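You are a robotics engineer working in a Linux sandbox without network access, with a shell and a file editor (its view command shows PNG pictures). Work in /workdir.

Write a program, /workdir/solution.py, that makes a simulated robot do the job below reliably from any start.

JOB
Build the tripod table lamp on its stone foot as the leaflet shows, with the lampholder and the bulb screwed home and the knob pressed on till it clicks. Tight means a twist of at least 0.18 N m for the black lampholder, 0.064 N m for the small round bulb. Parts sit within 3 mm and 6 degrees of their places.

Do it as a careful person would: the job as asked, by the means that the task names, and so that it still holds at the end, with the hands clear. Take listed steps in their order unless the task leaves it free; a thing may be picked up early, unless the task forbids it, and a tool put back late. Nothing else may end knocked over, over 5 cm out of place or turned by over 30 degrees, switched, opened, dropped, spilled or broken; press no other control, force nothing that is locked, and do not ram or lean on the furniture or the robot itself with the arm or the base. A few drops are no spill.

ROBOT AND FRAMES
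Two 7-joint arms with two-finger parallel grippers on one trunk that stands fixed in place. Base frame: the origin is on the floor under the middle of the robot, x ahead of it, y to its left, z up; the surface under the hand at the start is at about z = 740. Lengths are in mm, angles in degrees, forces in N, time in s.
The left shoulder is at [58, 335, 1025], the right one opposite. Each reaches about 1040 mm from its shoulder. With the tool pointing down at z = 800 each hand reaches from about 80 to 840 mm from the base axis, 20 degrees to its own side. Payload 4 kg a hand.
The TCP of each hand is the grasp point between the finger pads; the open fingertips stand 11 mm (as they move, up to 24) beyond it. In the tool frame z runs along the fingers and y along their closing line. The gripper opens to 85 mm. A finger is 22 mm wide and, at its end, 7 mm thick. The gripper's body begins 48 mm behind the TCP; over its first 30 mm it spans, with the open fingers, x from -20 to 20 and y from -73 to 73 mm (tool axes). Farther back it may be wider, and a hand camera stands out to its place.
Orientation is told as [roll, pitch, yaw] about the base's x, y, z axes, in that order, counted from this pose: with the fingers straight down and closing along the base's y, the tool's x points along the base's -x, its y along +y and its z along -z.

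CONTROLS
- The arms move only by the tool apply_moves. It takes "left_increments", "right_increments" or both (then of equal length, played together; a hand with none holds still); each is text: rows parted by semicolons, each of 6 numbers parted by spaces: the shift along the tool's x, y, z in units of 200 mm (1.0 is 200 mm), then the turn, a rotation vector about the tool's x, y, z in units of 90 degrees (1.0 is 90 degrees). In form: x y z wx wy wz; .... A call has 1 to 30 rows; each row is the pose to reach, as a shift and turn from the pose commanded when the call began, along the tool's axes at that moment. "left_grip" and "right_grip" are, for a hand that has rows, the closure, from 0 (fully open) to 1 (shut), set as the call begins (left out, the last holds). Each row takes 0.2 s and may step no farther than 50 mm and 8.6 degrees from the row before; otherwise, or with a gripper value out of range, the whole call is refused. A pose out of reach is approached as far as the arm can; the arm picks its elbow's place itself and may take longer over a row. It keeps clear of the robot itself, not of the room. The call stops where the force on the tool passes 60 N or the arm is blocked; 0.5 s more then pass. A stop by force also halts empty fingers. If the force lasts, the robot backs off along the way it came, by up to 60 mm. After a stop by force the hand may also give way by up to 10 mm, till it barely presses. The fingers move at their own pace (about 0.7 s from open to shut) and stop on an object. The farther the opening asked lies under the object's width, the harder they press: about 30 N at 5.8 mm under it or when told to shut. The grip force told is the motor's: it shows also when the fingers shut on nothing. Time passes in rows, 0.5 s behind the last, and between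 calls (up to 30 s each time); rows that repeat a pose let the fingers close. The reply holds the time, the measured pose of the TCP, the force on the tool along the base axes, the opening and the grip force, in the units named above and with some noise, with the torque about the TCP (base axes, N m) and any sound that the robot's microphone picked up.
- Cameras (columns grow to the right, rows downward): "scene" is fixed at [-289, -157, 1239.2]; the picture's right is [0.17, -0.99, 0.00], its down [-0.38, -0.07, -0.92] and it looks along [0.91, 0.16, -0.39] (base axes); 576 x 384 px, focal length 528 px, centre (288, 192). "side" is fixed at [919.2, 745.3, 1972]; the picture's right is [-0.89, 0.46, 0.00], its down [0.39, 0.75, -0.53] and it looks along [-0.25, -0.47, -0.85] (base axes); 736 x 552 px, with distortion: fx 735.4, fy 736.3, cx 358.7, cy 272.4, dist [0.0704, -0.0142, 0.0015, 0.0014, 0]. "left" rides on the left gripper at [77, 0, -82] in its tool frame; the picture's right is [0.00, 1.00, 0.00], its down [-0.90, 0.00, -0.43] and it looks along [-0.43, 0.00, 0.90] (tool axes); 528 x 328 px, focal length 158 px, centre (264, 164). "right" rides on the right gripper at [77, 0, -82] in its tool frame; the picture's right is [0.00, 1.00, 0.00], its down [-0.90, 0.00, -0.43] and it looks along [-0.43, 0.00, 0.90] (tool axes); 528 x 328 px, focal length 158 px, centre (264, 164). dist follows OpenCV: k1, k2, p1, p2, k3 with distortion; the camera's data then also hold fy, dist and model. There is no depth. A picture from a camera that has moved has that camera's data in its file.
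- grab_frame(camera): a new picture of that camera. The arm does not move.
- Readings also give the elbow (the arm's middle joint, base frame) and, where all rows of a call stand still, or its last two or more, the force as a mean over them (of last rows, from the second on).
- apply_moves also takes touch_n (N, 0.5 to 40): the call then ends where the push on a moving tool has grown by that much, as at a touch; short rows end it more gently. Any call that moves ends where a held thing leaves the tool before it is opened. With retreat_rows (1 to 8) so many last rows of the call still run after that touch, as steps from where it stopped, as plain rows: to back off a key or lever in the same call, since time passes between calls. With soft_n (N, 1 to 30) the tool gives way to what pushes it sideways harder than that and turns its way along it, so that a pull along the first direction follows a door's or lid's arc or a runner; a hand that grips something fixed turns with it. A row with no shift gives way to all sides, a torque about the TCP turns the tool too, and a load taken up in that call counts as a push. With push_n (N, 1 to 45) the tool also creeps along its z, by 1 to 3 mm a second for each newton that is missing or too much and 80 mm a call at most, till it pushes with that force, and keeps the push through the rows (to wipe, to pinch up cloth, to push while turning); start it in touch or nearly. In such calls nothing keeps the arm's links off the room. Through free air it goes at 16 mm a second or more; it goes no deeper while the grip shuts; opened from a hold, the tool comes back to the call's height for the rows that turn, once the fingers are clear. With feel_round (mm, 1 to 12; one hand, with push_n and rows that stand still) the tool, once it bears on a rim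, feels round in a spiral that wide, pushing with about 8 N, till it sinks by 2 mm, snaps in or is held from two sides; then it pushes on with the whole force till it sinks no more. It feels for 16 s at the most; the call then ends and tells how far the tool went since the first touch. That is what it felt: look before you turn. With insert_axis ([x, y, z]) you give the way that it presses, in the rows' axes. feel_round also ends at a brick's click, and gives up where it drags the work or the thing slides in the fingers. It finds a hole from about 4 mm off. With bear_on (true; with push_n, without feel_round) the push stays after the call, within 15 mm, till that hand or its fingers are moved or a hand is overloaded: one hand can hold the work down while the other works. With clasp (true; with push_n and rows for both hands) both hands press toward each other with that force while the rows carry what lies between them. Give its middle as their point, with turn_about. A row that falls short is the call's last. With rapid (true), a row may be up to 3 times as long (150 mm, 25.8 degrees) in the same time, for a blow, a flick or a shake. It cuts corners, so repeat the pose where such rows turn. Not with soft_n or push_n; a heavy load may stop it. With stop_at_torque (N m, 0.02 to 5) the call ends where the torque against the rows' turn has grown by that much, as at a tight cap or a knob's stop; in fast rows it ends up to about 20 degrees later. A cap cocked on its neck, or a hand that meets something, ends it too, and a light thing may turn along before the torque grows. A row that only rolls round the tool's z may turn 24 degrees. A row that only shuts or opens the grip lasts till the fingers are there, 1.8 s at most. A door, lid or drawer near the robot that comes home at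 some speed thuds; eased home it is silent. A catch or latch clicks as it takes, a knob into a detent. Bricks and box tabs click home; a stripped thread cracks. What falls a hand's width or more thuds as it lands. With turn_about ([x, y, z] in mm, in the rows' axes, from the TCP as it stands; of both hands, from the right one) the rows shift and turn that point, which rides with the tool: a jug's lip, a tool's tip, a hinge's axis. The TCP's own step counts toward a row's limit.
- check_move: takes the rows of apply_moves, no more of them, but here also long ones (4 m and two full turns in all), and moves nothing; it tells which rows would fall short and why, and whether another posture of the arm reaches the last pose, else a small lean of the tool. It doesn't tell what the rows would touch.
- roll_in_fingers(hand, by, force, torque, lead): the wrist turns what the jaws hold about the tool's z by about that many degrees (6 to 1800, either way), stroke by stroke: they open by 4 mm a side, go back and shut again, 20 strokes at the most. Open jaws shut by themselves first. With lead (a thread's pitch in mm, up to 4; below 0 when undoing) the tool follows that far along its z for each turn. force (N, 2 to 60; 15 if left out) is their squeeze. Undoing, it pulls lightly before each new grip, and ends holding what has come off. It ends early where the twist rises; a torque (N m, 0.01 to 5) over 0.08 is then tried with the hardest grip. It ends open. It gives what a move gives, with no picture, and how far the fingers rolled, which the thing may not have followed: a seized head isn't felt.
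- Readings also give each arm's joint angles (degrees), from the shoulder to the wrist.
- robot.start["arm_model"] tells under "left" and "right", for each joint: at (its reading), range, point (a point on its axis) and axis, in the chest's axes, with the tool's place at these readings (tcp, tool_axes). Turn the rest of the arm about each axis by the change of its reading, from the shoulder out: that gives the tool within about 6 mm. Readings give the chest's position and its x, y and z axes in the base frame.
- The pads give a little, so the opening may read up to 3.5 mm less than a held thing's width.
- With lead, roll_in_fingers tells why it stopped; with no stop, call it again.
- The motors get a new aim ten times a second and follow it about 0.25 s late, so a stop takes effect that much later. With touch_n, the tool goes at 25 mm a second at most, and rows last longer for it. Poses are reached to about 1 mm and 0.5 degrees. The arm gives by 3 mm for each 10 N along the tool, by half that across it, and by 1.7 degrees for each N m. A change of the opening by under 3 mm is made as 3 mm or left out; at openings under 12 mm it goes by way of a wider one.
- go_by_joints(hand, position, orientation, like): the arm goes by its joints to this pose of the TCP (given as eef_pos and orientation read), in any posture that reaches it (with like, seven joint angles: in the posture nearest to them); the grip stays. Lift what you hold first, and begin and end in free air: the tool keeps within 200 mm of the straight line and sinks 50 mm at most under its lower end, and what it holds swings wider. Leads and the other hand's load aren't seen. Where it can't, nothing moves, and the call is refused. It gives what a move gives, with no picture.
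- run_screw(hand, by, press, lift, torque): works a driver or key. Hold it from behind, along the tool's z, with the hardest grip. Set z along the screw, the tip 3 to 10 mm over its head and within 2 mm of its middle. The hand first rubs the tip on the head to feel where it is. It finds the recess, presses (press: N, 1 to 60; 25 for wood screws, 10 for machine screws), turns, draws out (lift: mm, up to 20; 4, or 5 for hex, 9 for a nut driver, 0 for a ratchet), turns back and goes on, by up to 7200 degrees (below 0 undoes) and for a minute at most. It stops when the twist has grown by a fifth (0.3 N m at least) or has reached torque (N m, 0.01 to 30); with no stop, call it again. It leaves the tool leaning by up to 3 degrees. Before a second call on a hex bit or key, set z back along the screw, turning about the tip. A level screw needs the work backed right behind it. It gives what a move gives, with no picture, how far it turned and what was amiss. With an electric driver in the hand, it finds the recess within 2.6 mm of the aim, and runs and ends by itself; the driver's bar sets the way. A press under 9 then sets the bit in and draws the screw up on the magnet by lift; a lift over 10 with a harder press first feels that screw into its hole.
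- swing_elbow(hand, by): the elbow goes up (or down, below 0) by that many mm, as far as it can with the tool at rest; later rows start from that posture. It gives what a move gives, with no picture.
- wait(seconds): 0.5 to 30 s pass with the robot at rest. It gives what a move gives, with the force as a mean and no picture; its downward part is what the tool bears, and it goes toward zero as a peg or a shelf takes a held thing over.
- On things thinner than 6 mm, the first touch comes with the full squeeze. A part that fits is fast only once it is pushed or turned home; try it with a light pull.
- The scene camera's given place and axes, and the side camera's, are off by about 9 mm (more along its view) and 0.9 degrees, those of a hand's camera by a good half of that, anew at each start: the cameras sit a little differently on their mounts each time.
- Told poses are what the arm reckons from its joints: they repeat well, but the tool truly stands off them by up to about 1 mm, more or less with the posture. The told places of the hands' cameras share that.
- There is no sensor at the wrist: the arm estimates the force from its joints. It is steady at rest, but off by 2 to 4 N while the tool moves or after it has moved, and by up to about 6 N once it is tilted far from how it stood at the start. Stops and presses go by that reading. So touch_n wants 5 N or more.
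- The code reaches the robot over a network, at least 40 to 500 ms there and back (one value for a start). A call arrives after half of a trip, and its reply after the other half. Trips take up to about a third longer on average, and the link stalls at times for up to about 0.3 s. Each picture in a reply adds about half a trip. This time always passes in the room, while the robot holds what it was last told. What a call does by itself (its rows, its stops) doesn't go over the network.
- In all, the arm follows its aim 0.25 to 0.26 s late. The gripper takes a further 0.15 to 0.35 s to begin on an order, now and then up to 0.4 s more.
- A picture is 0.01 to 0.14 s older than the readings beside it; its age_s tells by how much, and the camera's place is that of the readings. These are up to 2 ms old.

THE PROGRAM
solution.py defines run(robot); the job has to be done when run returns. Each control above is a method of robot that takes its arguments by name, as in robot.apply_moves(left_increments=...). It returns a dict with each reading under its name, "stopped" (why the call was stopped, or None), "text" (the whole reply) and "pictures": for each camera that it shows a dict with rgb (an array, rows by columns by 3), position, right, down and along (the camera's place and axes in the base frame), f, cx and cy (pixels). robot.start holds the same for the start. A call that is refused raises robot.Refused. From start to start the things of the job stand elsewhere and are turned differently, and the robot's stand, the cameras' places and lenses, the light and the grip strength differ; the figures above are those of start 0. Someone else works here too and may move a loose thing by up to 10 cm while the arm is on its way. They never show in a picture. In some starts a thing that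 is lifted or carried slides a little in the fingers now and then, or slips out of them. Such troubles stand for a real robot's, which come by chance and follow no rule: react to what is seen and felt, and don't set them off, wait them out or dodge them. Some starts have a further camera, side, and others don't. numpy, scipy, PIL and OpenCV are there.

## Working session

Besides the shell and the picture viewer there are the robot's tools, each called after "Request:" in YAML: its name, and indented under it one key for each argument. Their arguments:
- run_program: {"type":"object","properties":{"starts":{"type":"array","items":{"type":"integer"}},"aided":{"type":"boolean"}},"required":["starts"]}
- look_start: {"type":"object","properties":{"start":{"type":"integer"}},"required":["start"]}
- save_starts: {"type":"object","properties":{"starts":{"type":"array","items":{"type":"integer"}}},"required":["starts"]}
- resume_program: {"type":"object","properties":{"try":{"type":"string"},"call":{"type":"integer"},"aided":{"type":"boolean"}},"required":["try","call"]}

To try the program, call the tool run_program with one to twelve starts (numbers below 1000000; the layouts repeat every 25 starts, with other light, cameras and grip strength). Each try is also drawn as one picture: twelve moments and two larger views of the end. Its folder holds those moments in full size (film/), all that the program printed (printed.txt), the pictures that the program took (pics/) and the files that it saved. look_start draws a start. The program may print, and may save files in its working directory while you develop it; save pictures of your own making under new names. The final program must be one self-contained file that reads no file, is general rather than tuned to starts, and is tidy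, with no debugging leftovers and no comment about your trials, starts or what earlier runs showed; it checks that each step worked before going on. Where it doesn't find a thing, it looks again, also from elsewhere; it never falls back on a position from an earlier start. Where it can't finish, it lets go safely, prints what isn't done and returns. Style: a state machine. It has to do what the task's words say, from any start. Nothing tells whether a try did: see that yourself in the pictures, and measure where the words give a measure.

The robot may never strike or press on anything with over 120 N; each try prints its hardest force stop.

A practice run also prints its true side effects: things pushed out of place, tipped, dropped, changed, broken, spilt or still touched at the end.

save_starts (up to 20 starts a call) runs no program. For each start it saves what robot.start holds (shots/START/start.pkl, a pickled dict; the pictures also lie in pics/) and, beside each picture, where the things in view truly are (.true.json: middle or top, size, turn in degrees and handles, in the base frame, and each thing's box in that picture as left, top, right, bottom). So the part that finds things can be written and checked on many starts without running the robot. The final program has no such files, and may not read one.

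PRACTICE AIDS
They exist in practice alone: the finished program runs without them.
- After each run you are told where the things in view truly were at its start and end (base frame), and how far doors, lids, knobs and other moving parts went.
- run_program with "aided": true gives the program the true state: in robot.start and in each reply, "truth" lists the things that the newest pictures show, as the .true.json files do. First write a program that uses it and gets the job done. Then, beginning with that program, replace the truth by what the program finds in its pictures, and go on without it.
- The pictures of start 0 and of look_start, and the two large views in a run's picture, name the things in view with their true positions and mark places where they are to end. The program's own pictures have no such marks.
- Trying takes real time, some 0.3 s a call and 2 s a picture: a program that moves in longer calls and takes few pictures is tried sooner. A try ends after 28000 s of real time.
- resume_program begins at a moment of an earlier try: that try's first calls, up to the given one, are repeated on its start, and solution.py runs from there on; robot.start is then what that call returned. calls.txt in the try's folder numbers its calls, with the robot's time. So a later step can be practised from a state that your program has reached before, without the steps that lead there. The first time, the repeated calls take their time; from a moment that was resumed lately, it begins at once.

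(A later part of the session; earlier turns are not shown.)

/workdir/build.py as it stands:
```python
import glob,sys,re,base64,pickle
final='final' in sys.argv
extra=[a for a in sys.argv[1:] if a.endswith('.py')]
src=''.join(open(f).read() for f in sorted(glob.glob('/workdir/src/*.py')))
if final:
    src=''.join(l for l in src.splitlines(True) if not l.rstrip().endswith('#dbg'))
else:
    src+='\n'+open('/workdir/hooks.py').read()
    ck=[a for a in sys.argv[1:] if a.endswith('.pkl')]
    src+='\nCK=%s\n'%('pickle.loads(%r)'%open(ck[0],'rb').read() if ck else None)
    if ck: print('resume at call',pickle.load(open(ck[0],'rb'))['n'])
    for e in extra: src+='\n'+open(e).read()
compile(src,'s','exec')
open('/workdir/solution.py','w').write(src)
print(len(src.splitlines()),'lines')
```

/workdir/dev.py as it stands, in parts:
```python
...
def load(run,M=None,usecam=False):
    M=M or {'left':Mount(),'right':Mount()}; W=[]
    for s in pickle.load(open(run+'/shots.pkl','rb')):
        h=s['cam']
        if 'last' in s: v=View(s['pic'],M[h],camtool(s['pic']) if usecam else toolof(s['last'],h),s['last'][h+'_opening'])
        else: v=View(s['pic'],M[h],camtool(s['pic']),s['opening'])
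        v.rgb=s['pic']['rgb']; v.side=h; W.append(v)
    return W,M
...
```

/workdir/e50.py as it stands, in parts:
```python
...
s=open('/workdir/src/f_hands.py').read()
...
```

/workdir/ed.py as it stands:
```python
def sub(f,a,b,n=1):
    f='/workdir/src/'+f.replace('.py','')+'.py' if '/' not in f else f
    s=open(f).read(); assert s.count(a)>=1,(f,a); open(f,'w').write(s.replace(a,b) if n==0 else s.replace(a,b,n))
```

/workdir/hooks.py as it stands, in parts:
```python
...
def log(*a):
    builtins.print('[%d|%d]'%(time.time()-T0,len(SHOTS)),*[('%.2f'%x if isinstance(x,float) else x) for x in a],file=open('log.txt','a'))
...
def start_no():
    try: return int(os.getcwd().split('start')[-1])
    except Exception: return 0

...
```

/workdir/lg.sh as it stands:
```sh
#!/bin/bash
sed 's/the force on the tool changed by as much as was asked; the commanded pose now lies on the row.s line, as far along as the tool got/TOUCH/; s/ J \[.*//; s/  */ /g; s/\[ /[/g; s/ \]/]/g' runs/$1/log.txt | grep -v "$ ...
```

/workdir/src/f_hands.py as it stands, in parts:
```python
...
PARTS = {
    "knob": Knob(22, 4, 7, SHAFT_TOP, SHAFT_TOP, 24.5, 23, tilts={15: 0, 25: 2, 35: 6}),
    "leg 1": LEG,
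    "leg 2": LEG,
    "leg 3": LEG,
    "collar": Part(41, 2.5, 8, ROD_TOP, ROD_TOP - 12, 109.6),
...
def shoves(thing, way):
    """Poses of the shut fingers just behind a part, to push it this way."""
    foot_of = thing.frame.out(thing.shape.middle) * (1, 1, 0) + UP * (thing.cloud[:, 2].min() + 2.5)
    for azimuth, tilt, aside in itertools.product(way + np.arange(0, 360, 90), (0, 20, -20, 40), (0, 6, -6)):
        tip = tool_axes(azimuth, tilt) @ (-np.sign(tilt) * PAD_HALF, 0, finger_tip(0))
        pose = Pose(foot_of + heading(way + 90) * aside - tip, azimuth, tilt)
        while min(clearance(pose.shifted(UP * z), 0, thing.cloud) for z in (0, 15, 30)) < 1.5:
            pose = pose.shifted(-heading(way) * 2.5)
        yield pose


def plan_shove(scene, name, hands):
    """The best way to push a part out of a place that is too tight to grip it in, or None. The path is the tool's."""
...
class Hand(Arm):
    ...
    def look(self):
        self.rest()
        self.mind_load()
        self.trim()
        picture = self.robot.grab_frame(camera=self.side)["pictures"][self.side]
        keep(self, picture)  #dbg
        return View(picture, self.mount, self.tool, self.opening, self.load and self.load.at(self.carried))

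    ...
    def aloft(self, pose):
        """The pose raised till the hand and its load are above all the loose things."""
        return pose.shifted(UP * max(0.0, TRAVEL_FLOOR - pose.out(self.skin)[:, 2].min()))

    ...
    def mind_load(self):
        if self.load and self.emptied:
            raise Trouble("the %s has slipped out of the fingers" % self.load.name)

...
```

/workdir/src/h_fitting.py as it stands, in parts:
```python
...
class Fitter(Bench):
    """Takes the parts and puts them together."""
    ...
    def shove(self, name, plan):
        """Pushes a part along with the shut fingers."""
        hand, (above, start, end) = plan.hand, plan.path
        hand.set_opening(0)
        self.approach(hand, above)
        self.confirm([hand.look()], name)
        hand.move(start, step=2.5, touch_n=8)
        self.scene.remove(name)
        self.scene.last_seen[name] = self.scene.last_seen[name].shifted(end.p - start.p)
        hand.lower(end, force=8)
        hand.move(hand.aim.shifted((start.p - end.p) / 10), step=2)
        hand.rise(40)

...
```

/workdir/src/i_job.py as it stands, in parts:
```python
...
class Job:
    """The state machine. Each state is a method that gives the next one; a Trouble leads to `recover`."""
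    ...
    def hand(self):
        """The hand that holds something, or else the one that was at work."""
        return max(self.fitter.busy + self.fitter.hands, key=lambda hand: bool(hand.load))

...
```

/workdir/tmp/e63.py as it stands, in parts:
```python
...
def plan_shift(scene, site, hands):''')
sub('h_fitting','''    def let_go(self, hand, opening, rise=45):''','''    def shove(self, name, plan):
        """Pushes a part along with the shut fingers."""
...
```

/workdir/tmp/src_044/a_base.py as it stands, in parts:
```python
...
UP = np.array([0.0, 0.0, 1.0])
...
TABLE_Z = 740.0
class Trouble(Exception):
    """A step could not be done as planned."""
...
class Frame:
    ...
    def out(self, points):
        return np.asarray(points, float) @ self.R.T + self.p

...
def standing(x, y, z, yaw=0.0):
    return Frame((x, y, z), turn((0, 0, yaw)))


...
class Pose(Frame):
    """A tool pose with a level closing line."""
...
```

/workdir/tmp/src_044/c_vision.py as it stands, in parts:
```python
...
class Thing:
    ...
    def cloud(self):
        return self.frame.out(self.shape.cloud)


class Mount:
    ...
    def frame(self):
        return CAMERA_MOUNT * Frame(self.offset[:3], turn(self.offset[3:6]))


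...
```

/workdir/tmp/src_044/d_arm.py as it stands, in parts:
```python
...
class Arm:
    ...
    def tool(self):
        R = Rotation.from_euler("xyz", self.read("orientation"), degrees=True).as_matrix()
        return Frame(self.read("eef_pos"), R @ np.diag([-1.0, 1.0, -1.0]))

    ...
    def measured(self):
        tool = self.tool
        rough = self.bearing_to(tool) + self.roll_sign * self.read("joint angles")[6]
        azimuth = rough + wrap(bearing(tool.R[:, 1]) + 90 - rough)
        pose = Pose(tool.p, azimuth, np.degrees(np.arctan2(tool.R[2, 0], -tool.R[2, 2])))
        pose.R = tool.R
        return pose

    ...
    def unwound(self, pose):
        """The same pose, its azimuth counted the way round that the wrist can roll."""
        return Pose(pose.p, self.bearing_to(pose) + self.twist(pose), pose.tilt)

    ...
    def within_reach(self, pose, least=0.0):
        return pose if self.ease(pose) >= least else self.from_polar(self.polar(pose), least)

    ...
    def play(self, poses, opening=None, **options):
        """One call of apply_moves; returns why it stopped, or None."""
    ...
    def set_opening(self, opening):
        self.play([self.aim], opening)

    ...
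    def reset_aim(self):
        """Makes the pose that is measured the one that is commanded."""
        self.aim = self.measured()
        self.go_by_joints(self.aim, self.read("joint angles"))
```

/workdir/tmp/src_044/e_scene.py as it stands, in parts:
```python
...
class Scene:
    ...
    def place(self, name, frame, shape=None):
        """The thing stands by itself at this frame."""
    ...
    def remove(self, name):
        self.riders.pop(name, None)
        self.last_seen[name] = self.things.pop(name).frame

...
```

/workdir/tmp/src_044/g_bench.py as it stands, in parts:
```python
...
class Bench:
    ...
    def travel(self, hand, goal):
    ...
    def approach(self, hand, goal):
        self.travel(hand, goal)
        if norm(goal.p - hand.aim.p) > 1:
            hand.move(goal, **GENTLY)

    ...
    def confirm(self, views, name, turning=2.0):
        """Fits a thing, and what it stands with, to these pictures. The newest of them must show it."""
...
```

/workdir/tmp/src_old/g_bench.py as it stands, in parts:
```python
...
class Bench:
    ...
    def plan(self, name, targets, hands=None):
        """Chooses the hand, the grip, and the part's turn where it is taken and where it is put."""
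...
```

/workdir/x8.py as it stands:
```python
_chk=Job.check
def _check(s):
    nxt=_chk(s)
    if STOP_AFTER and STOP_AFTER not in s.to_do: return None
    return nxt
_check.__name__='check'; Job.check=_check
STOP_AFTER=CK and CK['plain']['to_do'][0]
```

```bash
cd /workdir; ls runs/046_start287/ck_*sleeve*; cat > x13.py <<'E'
_restore=restore
def restore(J,d):
    _restore(J,d); B=J.fitter; sc=B.scene
    for h in B.hands: h.aim=h.measured(); h.reset_aim()
    B.busy=list(B.hands)
    sc.place('foot',standing(644,-52,TABLE_Z,sc['foot'].frame.yaw+2)); sc.remove('sleeve'); B.fallen.add('sleeve'); J.failures=1; J.trouble=Trouble('slipped')
    return J.look_again
E
python3 build.py x8.py x13.py $(ls runs/046_start287/ck_*choose_sleeve* | head -1)
```

```text
runs/046_start287/ck_388_choose_sleeve.pkl
runs/046_start287/ck_402_recover_sleeve.pkl
runs/046_start287/ck_446_choose_sleeve.pkl
runs/046_start287/ck_471_insert_sleeve.pkl
runs/046_start287/ck_477_fasten_sleeve.pkl
resume at call 388
2724 lines
```

Request:
resume_program:
  try: "044_start287"
  call: 593

```text
start 287: the program ran to its end; ended at 1723 s after 145 calls; force stops 0; side effects: none; picture: runs/047_start287/film.png
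truly, at the start (base frame, mm): stone lamp foot middle [691.0, -72.0, 825.0], turned -56.0 degrees; oak lamp leg middle [688.0, 189.0, 804.0], turned -142.0 degrees; oak lamp leg middle [714.0, 156.0, 804.0], turned -142.0 degrees; oak lamp leg middle [740.0, 123.0, 804.0], turned -142.0 degrees; brass leg collar middle [790.0, 6.0, 748.0], turned -17.0 degrees; walnut bead middle [412.0, -54.0, 766.0], turned -138.0 degrees; brass neck sleeve middle [368.0, -95.0, 766.0], turned -138.0 degrees; brass lamp cup middle [601.0, 76.0, 746.0], turned 85.0 degrees; cream cover sleeve middle [455.0, -102.0, 774.0], turned -138.0 degrees; opal diffuser tube middle [818.0, 222.0, 786.0], turned 9.0 degrees; navy lampshade middle [538.0, -239.0, 787.0], turned 137.0 degrees; black lampholder middle [411.0, -142.0, 775.0], turned -138.0 degrees; small round bulb middle [366.0, -182.0, 779.0], turned -138.0 degrees; black dimmer knob middle [323.0, -135.0, 766.0], turned -138.0 degrees; leg rack middle [712.0, 154.0, 751.0], turned -142.0 degrees; lamp fittings board middle [389.0, -118.0, 753.0], turned -138.0 degrees
truly, at the end (base frame, mm): stone lamp foot middle [644.0, -52.0, 825.0], turned -30.0 degrees; oak lamp leg middle [614.0, -52.0, 805.0], turned 180.0 degrees; oak lamp leg middle [660.0, -25.0, 805.0], turned 60.0 degrees; oak lamp leg middle [660.0, -78.0, 805.0], turned -60.0 degrees; brass leg collar middle [645.0, -52.0, 858.0], turned -17.0 degrees; walnut bead middle [644.0, -52.0, 874.0], turned -30.0 degrees; brass neck sleeve middle [644.0, -52.0, 890.0], turned 92.0 degrees; brass lamp cup middle [601.0, 76.0, 746.0], turned 85.0 degrees; cream cover sleeve middle [455.0, -102.0, 774.0], turned -138.0 degrees; opal diffuser tube middle [818.0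, 222.0, 786.0], turned 9.0 degrees; navy lampshade middle [538.0, -239.0, 787.0], turned 137.0 degrees; black lampholder middle [412.0, -146.0, 775.0], turned -133.0 degrees; small round bulb middle [366.0, -182.0, 779.0], turned -138.0 degrees; black dimmer knob middle [621.0, -92.0, 771.0], turned -91.0 degrees; leg rack middle [711.0, 154.0, 751.0], turned -142.0 degrees; lamp leaflet middle [863.0, -224.0, 873.0], turned -129.0 degrees
```

```bash
cd /workdir; ./lg.sh 047_start287 | grep "=====\|retrieve\|examine\|shove\|TROUBLE\|check\|grasp"; grep -c thud runs/047_start287/trace.txt; cat > x14.py <<'E'
_plan_rest=plan_rest; FORCED=[2]
def plan_rest(scene,name,hands,last=False,edges=(0,)):
    return None if FORCED[0] and not last else _plan_rest(scene,name,hands,last,edges)
_shove=Job.shove
def shove(J):
    FORCED[0]-=1; return _shove(J)
Job.shove=shove
E
python3 build.py x8.py x13.py x14.py runs/046_start287/ck_388_choose_sleeve.pkl
```

```text
[729|8] examine sleeve 2.15 [400.78 -116.45 765.98] lean 86.0 axis [0.41 0.91 0.07]
[733|8] ===== sleeve right 55.00 0.00 -32.99
[733|8] retrieve sleeve to None [794. 8. 740.] lean 0 pick -30.97 put 55.00 width 15 worth -32.99
[753|10] grasp sleeve op 13.90 off [-0.34 -1.95 -0.32] [-2.96 -0.07 1.8]
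[806|16] examine sleeve 2.19 [794.61 8.82 747.85] lean 0.0 axis [0. 0. 1.]
[807|16] ===== sleeve left 25.00 0.00 -6.15
[826|18] grasp sleeve op 14.90 off [0.53 0.14 0.14] [-0.22 0.2 -0.18]
[856|22] check sleeve [0. -0.49 -0.] [0.5 0.79 0.] 0.62 21
0
resume at call 388
2732 lines
```

Request:
resume_program:
  try: "044_start287"
  call: 593

```text
start 287: the program ran to its end; ended at 2004 s after 232 calls; force stops 0; side effects: none; picture: runs/048_start287/film.png
truly, at the start (base frame, mm): stone lamp foot middle [691.0, -72.0, 825.0], turned -56.0 degrees; oak lamp leg middle [688.0, 189.0, 804.0], turned -142.0 degrees; oak lamp leg middle [714.0, 156.0, 804.0], turned -142.0 degrees; oak lamp leg middle [740.0, 123.0, 804.0], turned -142.0 degrees; brass leg collar middle [790.0, 6.0, 748.0], turned -17.0 degrees; walnut bead middle [412.0, -54.0, 766.0], turned -138.0 degrees; brass neck sleeve middle [368.0, -95.0, 766.0], turned -138.0 degrees; brass lamp cup middle [601.0, 76.0, 746.0], turned 85.0 degrees; cream cover sleeve middle [455.0, -102.0, 774.0], turned -138.0 degrees; opal diffuser tube middle [818.0, 222.0, 786.0], turned 9.0 degrees; navy lampshade middle [538.0, -239.0, 787.0], turned 137.0 degrees; black lampholder middle [411.0, -142.0, 775.0], turned -138.0 degrees; small round bulb middle [366.0, -182.0, 779.0], turned -138.0 degrees; black dimmer knob middle [323.0, -135.0, 766.0], turned -138.0 degrees; leg rack middle [712.0, 154.0, 751.0], turned -142.0 degrees; lamp fittings board middle [389.0, -118.0, 753.0], turned -138.0 degrees
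truly, at the end (base frame, mm): stone lamp foot middle [644.0, -52.0, 825.0], turned -30.0 degrees; oak lamp leg middle [614.0, -52.0, 805.0], turned 180.0 degrees; oak lamp leg middle [660.0, -25.0, 805.0], turned 60.0 degrees; oak lamp leg middle [660.0, -78.0, 805.0], turned -60.0 degrees; brass leg collar middle [645.0, -52.0, 858.0], turned -17.0 degrees; walnut bead middle [644.0, -52.0, 874.0], turned -30.0 degrees; brass neck sleeve middle [644.0, -52.0, 890.0], turned 91.0 degrees; brass lamp cup middle [601.0, 76.0, 746.0], turned 85.0 degrees; cream cover sleeve middle [455.0, -102.0, 774.0], turned -138.0 degrees; opal diffuser tube middle [818.0, 222.0, 786.0], turned 9.0 degrees; navy lampshade middle [538.0, -239.0, 787.0], turned 137.0 degrees; black lampholder middle [412.0, -146.0, 775.0], turned -133.0 degrees; small round bulb middle [366.0, -182.0, 779.0], turned -138.0 degrees; black dimmer knob middle [621.0, -92.0, 771.0], turned -91.0 degrees; leg rack middle [711.0, 154.0, 751.0], turned -142.0 degrees; lamp leaflet middle [863.0, -224.0, 873.0], turned -129.0 degrees
```

```bash
cd /workdir; ./lg.sh 048_start287 | grep "=====\|retrieve\|examine\|shove\|TROUBLE\|check\|grasp\|confirm sleeve\|glimpse"; grep -c thud runs/048_start287/trace.txt;  grep -n "!!" runs/048_start287/trace.txt | cut -c1-120 | head
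```

```text
[14|3] glimpse sleeve 1.90 [403.16 -118.72 765.06] 90.00
[52|8] examine sleeve 2.09 [400.92 -116.79 765.06] lean 90.0 axis [0.42 0.91 0.]
[62|8] ===== sleeve right 0.00 -0.00 15.57
[62|8] shove [423.42 -110.79 784.36] [-30. 0. 0.]
[86|9] confirm sleeve [0. 0. 0.] 0.00 0.87 2
[131|14] examine sleeve 2.18 [375.12 -117.95 765.06] lean 90.0 axis [0.04 1. 0.]
[151|14] ===== sleeve right 0.00 30.00 15.90
[151|14] shove [396.77 -105.45 784.36] [-25.98 -15. 0.]
[170|15] confirm sleeve [0. 0. 0.] 0.00 0.00 0
[218|20] examine sleeve 2.20 [356.27 -132.08 765.06] lean 90.0 axis [-0.51 0.86 0.]
[220|20] ===== sleeve right 55.00 0.00 -33.21
[220|20] retrieve sleeve to None [794. 8. 740.] lean 0 pick -35.00 put 55.00 width 15 worth -33.21
[226|21] confirm sleeve [0.11 -0.26 0.] -0.81 0.76 34
[232|22] confirm sleeve [-0.55 -0.17 0.] -1.43 0.85 34
[236|22] grasp sleeve op 13.90 off [-0.09 0.36 0.1] [0.09 0.3 -0.01]
[302|28] examine sleeve 2.23 [794.1 8.44 747.85] lean 0.0 axis [0. 0. 1.]
[302|28] ===== sleeve left 25.00 0.00 -6.14
[316|29] confirm sleeve [-1.73 -0.18 0.] 0.00 0.79 35
[323|30] confirm sleeve [1.58 -0.74 0.] -0.00 0.95 37
[326|30] grasp sleeve op 14.50 off [0.25 -0.25 0.78] [0.1 -0. 0.]
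[356|34] check sleeve [-0.24 -0.31 0.09] [0.3 1.26 0.01] 0.58 22
0
270:      !! stopped in row 21 (right hand): the force on the tool changed by as much as was asked; the commanded pose n
384:      !! stopped in row 6 (left hand): the force on the tool changed by as much as was asked; the commanded pose now
```

```bash
cd /workdir; cat > tmp/e64.py <<'E'
from ed import sub
sub('h_fitting','''        hand.set_opening(0)
        self.approach(hand, above)
        self.confirm([hand.look()], name)
''','''        self.travel(hand, hand.aloft(above))
        self.confirm([hand.look()], name)
        hand.set_opening(0)
        self.approach(hand, above)
''')
sub('f_hands','''    foot_of = thing.frame.out(thing.shape.middle) * (1, 1, 0) + UP * (thing.cloud[:, 2].min() + 2.5)''','''    under = thing.frame.out(thing.shape.middle) * (1, 1, 0) + UP * (thing.cloud[:, 2].min() + 2.5)''')
sub('f_hands','Pose(foot_of + heading','Pose(under + heading')
E
PYTHONPATH=. python3 tmp/e64.py; cat > x15.py <<'E'
ORDER=[n for n in PARTS]; NO=start_no(); RNG=np.random.default_rng(NO)
DROP={n for i,n in enumerate(ORDER) if (i-NO)%3==0 and not n.startswith('leg') and n!='shade'}
FORCED=[0,0]
_aim=Fitter.aim
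def aim(s,plan):
    h=plan.hand; name=h.load.name
    if plan.base=='foot' and name in DROP:
        DROP.discard(name); g=h.aim
        q=g.p+np.r_[RNG.uniform(-30,30,2),0]
        s.travel(h,h.aloft(h.within_reach(h.unwound(Pose(np.r_[q[:2],g.p[2]],g.azimuth,g.tilt)),5)))
        h.play([h.aim]*3,min(85,plan.width+8)); h.play([h.aim],0); log('DROP',name,h.tool.p); FORCED[:]=[RNG.random()<0.5,1]; h.mind_load()
    _aim(s,plan)
Fitter.aim=aim
_plan_rest=plan_rest
def plan_rest(scene,name,hands,last=False,edges=(0,)):
    if last: return _plan_rest(scene,name,hands,last,edges)
    if FORCED[0] and plan_shove(scene,name,hands): return None
    if FORCED[1]:
        FORCED[1]=0; p=_plan_rest(scene,name,hands,last,(7,-7)); log('EDGE',bool(p))
        if p: return p
    return _plan_rest(scene,name,hands,last,edges)
_shove=Job.shove
def shove(J):
    FORCED[0]=0; return _shove(J)
Job.shove=shove
E
python3 build.py x15.py
```

```text
2735 lines
```

Request:
run_program:
  starts: [300,301,302,303,304,305]

```text
start 300: the program ran to its end; ended at 3072 s after 1398 calls; force stops 0; side effects: none; picture: runs/049_start300/film.png
truly, at the start (base frame, mm): stone lamp foot middle [647.0, -27.0, 825.0], turned 134.0 degrees; oak lamp leg middle [672.0, 154.0, 804.0], turned -130.0 degrees; oak lamp leg middle [704.0, 127.0, 804.0], turned -130.0 degrees; oak lamp leg middle [736.0, 101.0, 804.0], turned -130.0 degrees; brass leg collar middle [569.0, 122.0, 748.0], turned -51.0 degrees; walnut bead middle [405.0, -7.0, 766.0], turned -134.0 degrees; brass neck sleeve middle [364.0, -50.0, 766.0], turned -134.0 degrees; brass lamp cup middle [772.0, 346.0, 746.0], turned -38.0 degrees; cream cover sleeve middle [451.0, -51.0, 774.0], turned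 -134.0 degrees; opal diffuser tube middle [671.0, 270.0, 786.0], turned -114.0 degrees; navy lampshade middle [548.0, -311.0, 787.0], turned 121.0 degrees; black lampholder middle [410.0, -94.0, 775.0], turned -134.0 degrees; small round bulb middle [368.0, -138.0, 779.0], turned -134.0 degrees; black dimmer knob middle [322.0, -93.0, 766.0], turned -134.0 degrees; lamp fittings board middle [387.0, -72.0, 753.0], turned -134.0 degrees; leg rack middle [702.0, 125.0, 751.0], turned -130.0 degrees
truly, at the end (base frame, mm): stone lamp foot middle [619.0, -12.0, 825.0], turned 69.0 degrees; oak lamp leg middle [590.0, -1.0, 805.0], turned 159.0 degrees; oak lamp leg middle [623.0, -42.0, 805.0], turned -81.0 degrees; oak lamp leg middle [643.0, 7.0, 805.0], turned 39.0 degrees; brass leg collar middle [618.0, -12.0, 857.0], turned -104.0 degrees; walnut bead middle [618.0, -11.0, 873.0], turned -69.0 degrees; brass neck sleeve middle [619.0, -11.0, 889.0], turned 85.0 degrees; brass lamp cup middle [618.0, -12.0, 904.0], turned -50.0 degrees; cream cover sleeve middle [619.0, -11.0, 916.0], turned 174.0 degrees; opal diffuser tube middle [619.0, -13.0, 946.0], turned -106.0 degrees; navy lampshade middle [619.0, -12.0, 949.0], turned 68.0 degrees; black lampholder middle [619.0, -12.0, 917.0], turned 69.0 degrees; small round bulb middle [619.0, -12.0, 950.0], turned -148.0 degrees; black dimmer knob middle [663.0, -29.0, 771.0], turned -156.0 degrees
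The lamp is built.

start 301: the program ran to its end; ended at 2424 s after 988 calls; force stops 0; side effects: tl bulb on the floor; picture: runs/049_start301/film.png
truly, at the start (base frame, mm): stone lamp foot middle [727.0, -220.0, 825.0], turned -123.0 degrees; oak lamp leg middle [649.0, 18.0, 804.0], turned -142.0 degrees; oak lamp leg middle [675.0, -15.0, 804.0], turned -142.0 degrees; oak lamp leg middle [701.0, -48.0, 804.0], turned -142.0 degrees; brass leg collar middle [800.0, 80.0, 748.0], turned -91.0 degrees; walnut bead middle [407.0, -138.0, 766.0], turned -129.0 degrees; brass neck sleeve middle [369.0, -184.0, 766.0], turned -129.0 degrees; brass lamp cup middle [598.0, -82.0, 746.0], turned 47.0 degrees; cream cover sleeve middle [457.0, -178.0, 774.0], turned -129.0 degrees; opal diffuser tube middle [703.0, 136.0, 786.0], turned -127.0 degrees; navy lampshade middle [546.0, -372.0, 787.0], turned -120.0 degrees; black lampholder middle [419.0, -225.0, 775.0], turned -129.0 degrees; small round bulb middle [381.0, -271.0, 779.0], turned -129.0 degrees; black dimmer knob middle [331.0, -231.0, 766.0], turned -129.0 degrees; lamp fittings board middle [394.0, -204.0, 753.0], turned -129.0 degrees; leg rack middle [673.0, -17.0, 751.0], turned -142.0 degrees
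truly, at the end (base frame, mm): stone lamp foot middle [627.0, -232.0, 825.0], turned -156.0 degrees; oak lamp leg middle [639.0, -260.0, 805.0], turned -66.0 degrees; oak lamp leg middle [597.0, -228.0, 805.0], turned 174.0 degrees; oak lamp leg middle [646.0, -208.0, 805.0], turned 54.0 degrees; brass leg collar middle [627.0, -232.0, 857.0], turned -68.0 degrees; walnut bead middle [627.0, -231.0, 873.0], turned -85.0 degrees; brass neck sleeve middle [627.0, -231.0, 889.0], turned -65.0 degrees; brass lamp cup middle [627.0, -231.0, 904.0], turned -138.0 degrees; cream cover sleeve middle [627.0, -231.0, 916.0], turned 143.0 degrees; opal diffuser tube middle [703.0, 136.0, 786.0], turned -127.0 degrees; navy lampshade middle [546.0, -372.0, 787.0], turned -120.0 degrees; black lampholder middle [627.0, -232.0, 917.0], turned 53.0 degrees; small round bulb middle [160.0, 466.0, 16.0], turned -92.0 degrees; black dimmer knob middle [609.0, -189.0, 771.0], turned 114.0 degrees
Not done: bulb, tube, shade (the bulb is nowhere to be seen).

start 302: the program ran to its end; ended at 2546 s after 1036 calls; force stops 0; side effects: none; picture: runs/049_start302/film.png
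truly, at the start (base frame, mm): stone lamp foot middle [638.0, -82.0, 825.0], turned -140.0 degrees; oak lamp leg middle [672.0, 134.0, 804.0], turned -129.0 degrees; oak lamp leg middle [705.0, 108.0, 804.0], turned -129.0 degrees; oak lamp leg middle [738.0, 82.0, 804.0], turned -129.0 degrees; brass leg collar middle [521.0, -6.0, 748.0], turned 13.0 degrees; walnut bead middle [403.0, -97.0, 766.0], turned -131.0 degrees; brass neck sleeve middle [364.0, -142.0, 766.0], turned -131.0 degrees; brass lamp cup middle [784.0, 214.0, 746.0], turned 168.0 degrees; cream cover sleeve middle [452.0, -138.0, 774.0], turned -131.0 degrees; opal diffuser tube middle [778.0, -26.0, 786.0], turned -1.0 degrees; navy lampshade middle [538.0, -280.0, 787.0], turned 52.0 degrees; black lampholder middle [412.0, -184.0, 775.0], turned -131.0 degrees; small round bulb middle [373.0, -229.0, 779.0], turned -131.0 degrees; black dimmer knob middle [325.0, -187.0, 766.0], turned -131.0 degrees; leg rack middle [703.0, 106.0, 751.0], turned -129.0 degrees; lamp fittings board middle [388.0, -163.0, 753.0], turned -131.0 degrees
truly, at the end (base frame, mm): stone lamp foot middle [639.0, -81.0, 825.0], turned -142.0 degrees; oak lamp leg middle [609.0, -85.0, 805.0], turned -172.0 degrees; oak lamp leg middle [650.0, -53.0, 805.0], turned 68.0 degrees; oak lamp leg middle [658.0, -105.0, 805.0], turned -52.0 degrees; brass leg collar middle [638.0, -81.0, 857.0], turned 89.0 degrees; walnut bead middle [638.0, -82.0, 873.0], turned 162.0 degrees; brass neck sleeve middle [638.0, -81.0, 889.0], turned -60.0 degrees; brass lamp cup middle [639.0, -82.0, 904.0], turned 147.0 degrees; cream cover sleeve middle [639.0, -81.0, 916.0], turned -68.0 degrees; opal diffuser tube middle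 [639.0, -81.0, 946.0], turned -92.0 degrees; navy lampshade middle [639.0, -82.0, 949.0], turned -22.0 degrees; black lampholder middle [639.0, -81.0, 917.0], turned 69.0 degrees; small round bulb middle [639.0, -81.0, 950.0], turned -137.0 degrees; black dimmer knob middle [610.0, -44.0, 771.0], turned 128.0 degrees
The lamp is built.

start 303: the program ran to its end; ended at 1302 s after 675 calls; force stops 0; side effects: tl neck on the floor; picture: runs/049_start303/film.png
truly, at the start (base frame, mm): stone lamp foot middle [451.0, 387.0, 825.0], turned -169.0 degrees; oak lamp leg middle [388.0, 536.0, 804.0], turned -72.0 degrees; oak lamp leg middle [428.0, 549.0, 804.0], turned -72.0 degrees; oak lamp leg middle [469.0, 561.0, 804.0], turned -72.0 degrees; brass leg collar middle [287.0, 366.0, 748.0], turned 141.0 degrees; walnut bead middle [255.0, 262.0, 766.0], turned -98.0 degrees; brass neck sleeve middle [246.0, 203.0, 766.0], turned -98.0 degrees; brass lamp cup middle [252.0, 568.0, 746.0], turned -142.0 degrees; cream cover sleeve middle [319.0, 253.0, 774.0], turned -98.0 degrees; opal diffuser tube middle [492.0, 667.0, 786.0], turned -20.0 degrees; navy lampshade middle [481.0, 200.0, 787.0], turned -102.0 degrees; black lampholder middle [310.0, 193.0, 775.0], turned -98.0 degrees; small round bulb middle [301.0, 134.0, 779.0], turned -98.0 degrees; black dimmer knob middle [238.0, 143.0, 766.0], turned -98.0 degrees; leg rack middle [429.0, 546.0, 751.0], turned -72.0 degrees; lamp fittings board middle [278.0, 198.0, 753.0], turned -98.0 degrees
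truly, at the end (base frame, mm): stone lamp foot middle [451.0, 387.0, 825.0], turned -169.0 degrees; oak lamp leg middle [474.0, 408.0, 805.0], turned 41.0 degrees; oak lamp leg middle [457.0, 357.0, 805.0], turned -79.0 degrees; oak lamp leg middle [422.0, 397.0, 805.0], turned 162.0 degrees; brass leg collar middle [451.0, 388.0, 858.0], turned 93.0 degrees; walnut bead middle [450.0, 388.0, 874.0], turned 176.0 degrees; brass neck sleeve middle [670.0, -629.0, 7.0], turned -13.0 degrees; brass lamp cup middle [252.0, 568.0, 746.0], turned -142.0 degrees; cream cover sleeve middle [319.0, 253.0, 774.0], turned -98.0 degrees; opal diffuser tube middle [492.0, 667.0, 786.0], turned -20.0 degrees; navy lampshade middle [481.0, 200.0, 787.0], turned -102.0 degrees; black lampholder middle [310.0, 193.0, 775.0], turned -98.0 degrees; small round bulb middle [301.0, 134.0, 779.0], turned -98.0 degrees; black dimmer knob middle [442.0, 433.0, 771.0], turned 14.0 degrees; leg rack middle [429.0, 546.0, 751.0], turned -72.0 degrees
Not done: sleeve, cup, holder, cover, bulb, tube, shade (the right hand was stopped: fell short).

start 304: the program ran to its end; ended at 4299 s after 1586 calls; force stops 0; side effects: tl bulb on the floor; picture: runs/049_start304/film.png
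truly, at the start (base frame, mm): stone lamp foot middle [658.0, -109.0, 825.0], turned -137.0 degrees; oak lamp leg middle [780.0, 76.0, 804.0], turned -159.0 degrees; oak lamp leg middle [795.0, 36.0, 804.0], turned -159.0 degrees; oak lamp leg middle [810.0, -3.0, 804.0], turned -159.0 degrees; brass leg collar middle [578.0, -30.0, 748.0], turned -43.0 degrees; walnut bead middle [474.0, -159.0, 766.0], turned -155.0 degrees; brass neck sleeve middle [419.0, -184.0, 766.0], turned -155.0 degrees; brass lamp cup middle [615.0, 66.0, 746.0], turned -16.0 degrees; cream cover sleeve middle [501.0, -217.0, 774.0], turned -155.0 degrees; opal diffuser tube middle [742.0, -222.0, 786.0], turned -172.0 degrees; navy lampshade middle [659.0, -388.0, 787.0], turned -49.0 degrees; black lampholder middle [447.0, -242.0, 775.0], turned -155.0 degrees; small round bulb middle [392.0, -268.0, 779.0], turned -155.0 degrees; black dimmer knob middle [365.0, -210.0, 766.0], turned -155.0 degrees; lamp fittings board middle [433.0, -213.0, 753.0], turned -155.0 degrees
truly, at the end (base frame, mm): stone lamp foot middle [634.0, -129.0, 825.0], turned -138.0 degrees; oak lamp leg middle [604.0, -135.0, 805.0], turned -168.0 degrees; oak lamp leg middle [644.0, -100.0, 805.0], turned 72.0 degrees; oak lamp leg middle [654.0, -151.0, 805.0], turned -48.0 degrees; brass leg collar middle [634.0, -129.0, 857.0], turned -114.0 degrees; walnut bead middle [634.0, -129.0, 873.0], turned -102.0 degrees; brass neck sleeve middle [634.0, -128.0, 889.0], turned -106.0 degrees; brass lamp cup middle [634.0, -128.0, 904.0], turned -87.0 degrees; cream cover sleeve middle [634.0, -128.0, 916.0], turned -116.0 degrees; opal diffuser tube middle [742.0, -222.0, 786.0], turned -172.0 degrees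; navy lampshade middle [659.0, -388.0, 787.0], turned -49.0 degrees; black lampholder middle [634.0, -129.0, 917.0], turned 95.0 degrees; small round bulb middle [-352.0, -542.0, 16.0], turned -142.0 degrees; black dimmer knob middle [603.0, -94.0, 771.0], turned -78.0 degrees
Not done: bulb, tube, shade (the bulb is nowhere to be seen).

start 305: the program ran to its end; ended at 2135 s after 926 calls; force stops 0; side effects: none; picture: runs/049_start305/film.png
truly, at the start (base frame, mm): stone lamp foot middle [643.0, -138.0, 825.0], turned -167.0 degrees; oak lamp leg middle [543.0, 72.0, 804.0], turned -134.0 degrees; oak lamp leg middle [574.0, 43.0, 804.0], turned -134.0 degrees; oak lamp leg middle [604.0, 14.0, 804.0], turned -134.0 degrees; brass leg collar middle [757.0, 56.0, 748.0], turned 45.0 degrees; walnut bead middle [353.0, -58.0, 766.0], turned -126.0 degrees; brass neck sleeve middle [317.0, -106.0, 766.0], turned -126.0 degrees; brass lamp cup middle [636.0, 210.0, 746.0], turned 58.0 degrees; cream cover sleeve middle [405.0, -96.0, 774.0], turned -126.0 degrees; opal diffuser tube middle [496.0, -69.0, 786.0], turned -146.0 degrees; navy lampshade middle [524.0, -292.0, 787.0], turned -47.0 degrees; black lampholder middle [369.0, -144.0, 775.0], turned -126.0 degrees; small round bulb middle [334.0, -192.0, 779.0], turned -126.0 degrees; black dimmer knob middle [282.0, -154.0, 766.0], turned -126.0 degrees; leg rack middle [572.0, 41.0, 751.0], turned -134.0 degrees; lamp fittings board middle [343.0, -125.0, 753.0], turned -126.0 degrees
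truly, at the end (base frame, mm): stone lamp foot middle [629.0, -134.0, 825.0], turned -143.0 degrees; oak lamp leg middle [598.0, -138.0, 805.0], turned -172.0 degrees; oak lamp leg middle [647.0, -158.0, 805.0], turned -53.0 degrees; oak lamp leg middle [640.0, -106.0, 805.0], turned 68.0 degrees; brass leg collar middle [628.0, -134.0, 857.0], turned 21.0 degrees; walnut bead middle [629.0, -135.0, 873.0], turned -37.0 degrees; brass neck sleeve middle [628.0, -134.0, 889.0], turned -37.0 degrees; brass lamp cup middle [629.0, -134.0, 904.0], turned 36.0 degrees; cream cover sleeve middle [629.0, -135.0, 916.0], turned -23.0 degrees; opal diffuser tube middle [629.0, -134.0, 946.0], turned 54.0 degrees; navy lampshade middle [630.0, -133.0, 949.0], turned -142.0 degrees; black lampholder middle [629.0, -134.0, 917.0], turned 104.0 degrees; small round bulb middle [628.0, -134.0, 950.0], turned -136.0 degrees; black dimmer knob middle [600.0, -97.0, 771.0], turned -64.0 degrees
The lamp is built.
```

```bash
cd /workdir; for s in 300 301 302 303 304 305; do echo "== $s"; ./lg.sh 049_start$s zzzz 130 | grep "DROP\|EDGE\|retrieve\|examine\|shove\|TROUBLE\|Traceback" | sed 's/ axis.*//; s/^\[[0-9]*|/[/' | cut -c1-110 | awk '{printf "%s\n",$0}' | head -60; done
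```

```text
== 300
[23] DROP knob [334.2 -91.8 968.6]
[23] TROUBLE the knob has slipped out of the fingers
[31] examine knob 1.92 [324.2 -94.41 765.95] lean 2.3
[46] TROUBLE the leg 2 has slid in the fingers
[76] DROP sleeve [351.7 -32.4 967.6]
[76] TROUBLE the sleeve has slipped out of the fingers
[84] examine sleeve 2.19 [349.78 -35.23 764.94] lean 4.2
[102] TROUBLE the sleeve does not go in
[122] TROUBLE the sleeve does not go in
[148] TROUBLE the sleeve does not go in
[148] retrieve sleeve to None [604.32 -147.01 740.] lean 0 pick None put 5.87 width 15 worth -2.98
[153] examine sleeve 2.24 [599.13 -149.91 747.85] lean 0.0
[174] DROP cover [451.5 -35.1 980.3]
[174] TROUBLE the cover has slipped out of the fingers
[182] examine cover 2.08 [450.86 -38.74 774.] lean 0.0
== 301
[44] DROP collar [788.8 56.6 966.4]
[44] TROUBLE the collar has slipped out of the fingers
[52] examine collar 2.25 [791.54 61.84 747.9] lean 0.0
[73] DROP cup [621.2 -60.5 963.3]
[73] TROUBLE the cup has slipped out of the fingers
[81] examine cup 2.07 [627.25 -56.92 761.63] lean 152.5
[81] EDGE True
[81] retrieve cup to None [520.77 -75.14 770.31] lean 90 pick -7.61 put 55.00 width 62 worth -50.70
[89] examine cup 2.10 [513.63 -44.33 746.05] lean 0.0
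[110] DROP bulb [357.1 -298.4 998.2]
[110] TROUBLE the bulb has slipped out of the fingers
[121] examine bulb 1.36 [617.94 -255.38 953.29] lean 52.6
[130] TROUBLE the bulb is nowhere to be seen
[135] examine bulb 0.50 [385.48 -289.34 755.7] lean 74.0
[146] examine bulb 1.15 [622.25 -175.56 755.7] lean 74.0
[155] TROUBLE the bulb is nowhere to be seen
[160] examine bulb 0.52 [386.3 -288.98 755.7] lean 74.0
[171] examine bulb 0.98 [574.2 -212.41 755.7] lean 74.0
[180] TROUBLE the bulb is nowhere to be seen
== 302
[54] DROP bead [422.5 -80.2 968.7]
[54] TROUBLE the bead has slipped out of the fingers
[62] examine bead 2.16 [477. -49.61 752.75] lean 90.0
[62] EDGE True
[62] retrieve bead to None [531.86 -23.93 740.] lean 0 pick -25.00 put 65.00 width 26 worth -18.91
[70] examine bead 2.24 [531.24 -23.79 748.] lean 0.0
[91] DROP holder [415.5 -202.6 980.7]
[91] TROUBLE the holder has slipped out of the fingers
[99] examine holder 2.08 [415.72 -202.53 775.] lean 0.0
[120] DROP tube [783.1 -11.4 1028.5]
[120] TROUBLE the tube has slipped out of the fingers
[128] examine tube 2.02 [699.83 -208.91 767.46] lean 90.0
[128] EDGE True
[128] retrieve tube to None [480.18 -16.24 767.46] lean 90 pick 5.00 put 5.00 width 56 worth -38.05
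[136] examine tube 1.61 [501.71 25.47 767.46] lean 90.0
[136] retrieve tube to None [788.18 218.6 740.] lean 0 pick -35.00 put 55.00 width 56 worth -7.60
[144] examine tube 1.74 [787. 219.73 786.] lean 0.0
== 303
[13] DROP knob [223.8 140.9 969.5]
[13] TROUBLE the knob has slipped out of the fingers
[21] examine knob 2.04 [229.97 123.86 765.1] lean 0.0
[67] DROP sleeve [238.2 215.8 969.8]
[67] TROUBLE the sleeve has slipped out of the fingers
[67] TROUBLE the right hand was stopped: fell short
[72] examine sleeve 0.68 [187.66 227.37 747.85] lean 0.0
[72] TROUBLE the right hand was stopped: fell short
[77] examine sleeve 0.66 [180.5 185.29 747.85] lean 0.0
[77] TROUBLE the right hand was stopped: fell short
[82] examine sleeve 0.72 [192.03 254.62 747.06] lean 90.0
[82] TROUBLE the right hand was stopped: fell short
[87] examine sleeve 0.68 [181.5 187.56 747.85] lean 0.0
[87] TROUBLE the right hand was stopped: fell short
[92] examine sleeve 0.81 [246.69 201.65 747.85] lean 0.0
[92] TROUBLE the right hand was stopped: fell short
[97] examine sleeve 0.76 [182.11 182.36 747.85] lean 0.0
[97] TROUBLE the right hand was stopped: fell short
[102] examine sleeve 0.71 [183.2 255.92 747.85] lean 0.0
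[102] TROUBLE the right hand was stopped: fell short
[107] examine sleeve 0.73 [192.21 254.56 747.06] lean 90.0
[107] TROUBLE the right hand was stopped: fell short
[112] examine sleeve 0.68 [185.08 247.67 747.85] lean 0.0
[112] TROUBLE the right hand was stopped: fell short
[117] examine sleeve 0.74 [192.12 254.93 747.06] lean 90.0
[117] TROUBLE the right hand was stopped: fell short
== 304
[59] DROP collar [580.7 -0.2 967.5]
[59] TROUBLE the collar has slipped out of the fingers
[67] examine collar 2.20 [557.24 -13.4 747.9] lean 180.0
[67] shove [581.19 16.07 766.36] [-15. -25.98 0.]
[73] examine collar 2.16 [545.1 -36.02 747.9] lean 180.0
[73] EDGE True
[73] retrieve collar to None [599.16 -16.18 759.81] lean 90 pick 55.00 put -35.00 width 41 worth -50.89
[81] examine collar 2.01 [597.54 -6.09 759.81] lean 90.0
[81] retrieve collar to None [543.11 20.66 740.] lean 0 pick 55.00 put -35.00 width 41 worth -9.54
[89] examine collar 2.22 [542.65 20.45 747.9] lean 0.0
[113] DROP cup [621.4 44.6 963.6]
[113] TROUBLE the cup has slipped out of the fingers
[121] examine cup 1.99 [626.27 49.35 746.05] lean 180.0
[142] DROP bulb [371.1 -297.8 998.4]
[142] TROUBLE the bulb has slipped out of the fingers
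[150] examine bulb 0.54 [310.88 -156.87 773.] lean 0.0
[155] examine bulb 1.27 [611.23 -77.28 757.12] lean 72.2
[163] examine bulb 1.39 [655.79 -120.48 958.99] lean 57.2
[168] examine bulb 1.01 [594.96 -168.16 755.7] lean 74.0
[182] examine bulb 0.53 [253.08 -213.09 755.7] lean 74.0
[187] examine bulb 1.20 [612.55 -77.34 755.7] lean 74.0
[187] TROUBLE the bulb is nowhere to be seen
[192] examine bulb 0.68 [324.58 -275.33 755.7] lean 74.0
[200] examine bulb 0.55 [254.23 -213.06 755.7] lean 74.0
[205] examine bulb 1.21 [603.66 -81.94 755.7] lean 74.0
[213] examine bulb 1.04 [581.09 -157.03 777.7] lean 74.0
[218] examine bulb 1.06 [612.09 -77.39 755.7] lean 74.0
[232] examine bulb 0.50 [329.83 -207.46 755.7] lean 74.0
[232] TROUBLE the bulb is nowhere to be seen
[237] examine bulb 0.68 [324.65 -275.78 755.7] lean 74.0
[245] examine bulb 0.53 [241.8 -195.04 755.7] lean 74.0
[253] examine bulb 1.06 [613.38 -77.12 755.7] lean 74.0
[258] examine bulb 1.13 [653.06 -179.17 758.42] lean 90.8
[272] examine bulb 0.51 [342.87 -154.53 774.84] lean 66.3
[277] examine bulb 1.19 [615.75 -76.48 759.34] lean 94.0
[277] TROUBLE the bulb is nowhere to be seen
== 305
[54] DROP bead [370.6 -41.2 968.5]
[54] TROUBLE the bead has slipped out of the fingers
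[62] examine bead 1.97 [357.51 -31.2 766.] lean 0.0
[83] DROP holder [371.8 -169.9 981.1]
[83] TROUBLE the holder has slipped out of the fingers
[91] examine holder 2.06 [372.21 -169.12 775.] lean 0.0
[112] DROP tube [521.9 -69.5 1028.4]
[112] TROUBLE the tube has slipped out of the fingers
[120] examine tube 1.98 [430.85 -42.71 767.46] lean 90.0
[120] shove [362.4 3.74 766.36] [25.98 -15. 0.]
[126] examine tube 1.91 [455.78 -53.46 767.46] lean 90.0
[126] EDGE True
[126] retrieve tube to None [748.6 -13.93 832.] lean 180 pick -35.00 put 55.00 width 56 worth -11.04
[134] examine tube 1.91 [749.25 -13.75 786.] lean 0.0
```

```bash
cd /workdir; ls; ls src; wc -l src/*; ls runs | tail -20
```

```text
build.py
col.py
dev.py
dry.py
dry2.py
dry3.py
e1.py
e2.py
e3.py
e30.py
e31.py
e32.py
e33.py
e34.py
e4.py
e40.py
e41.py
e50.py
ed.py
f1.py
f2.py
f3.py
fit0.py
g1.py
g2.py
g3.py
g4.py
g5.py
g6.py
g7.py
g8.py
h1.py
h2.py
h3.py
h4.py
h5.py
h6.py
hooks.py
k1.py
k2.py
k3.py
k4.py
l1.py
l2.py
l3.py
lg.sh
lib0.py
lint.py
m1.py
m2.py
m3.py
m4.py
m5.py
m6.py
m7.py
m8.py
m9.py
mock.py
mont.py
n1.py
n2.py
n3.py
n4.py
n5.py
p1.py
p2.py
pics
q0.py
q1.py
q10.py
q11.py
q12.py
q13.py
q14.py
q15.py
q16.py
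q17.py
q18.py
q19.py
q2.py
q20.py
q21.py
q22.py
q23.py
q24.py
q25.py
q26.py
q27.py
q3.py
q4.py
q5.py
q6.py
q7.py
q8.py
q9.py
r1.py
r2.py
r3.py
r4.py
r5.py
runs
shots
show.py
sm.py
solution.py
src
start0
tmp
tr.sh
truth.py
x1.py
x10.py
x11.py
x12.py
x13.py
x14.py
x15.py
x2.py
x3.py
x4.py
x5.py
x6.py
x7.py
x8.py
x9.py
a_base.py
b_shapes.py
c_vision.py
d_arm.py
e_scene.py
f_hands.py
g_bench.py
h_fitting.py
i_job.py
   128 src/a_base.py
   417 src/b_shapes.py
   417 src/c_vision.py
   177 src/d_arm.py
   159 src/e_scene.py
   519 src/f_hands.py
   349 src/g_bench.py
   237 src/h_fitting.py
   221 src/i_job.py
  2624 total
044_start283
044_start286
044_start287
044_start288
044_start291
044_start293
044_start294
044_start295
044_start298
045_start286
046_start286
046_start287
047_start287
048_start287
049_start300
049_start301
049_start302
049_start303
049_start304
049_start305
```

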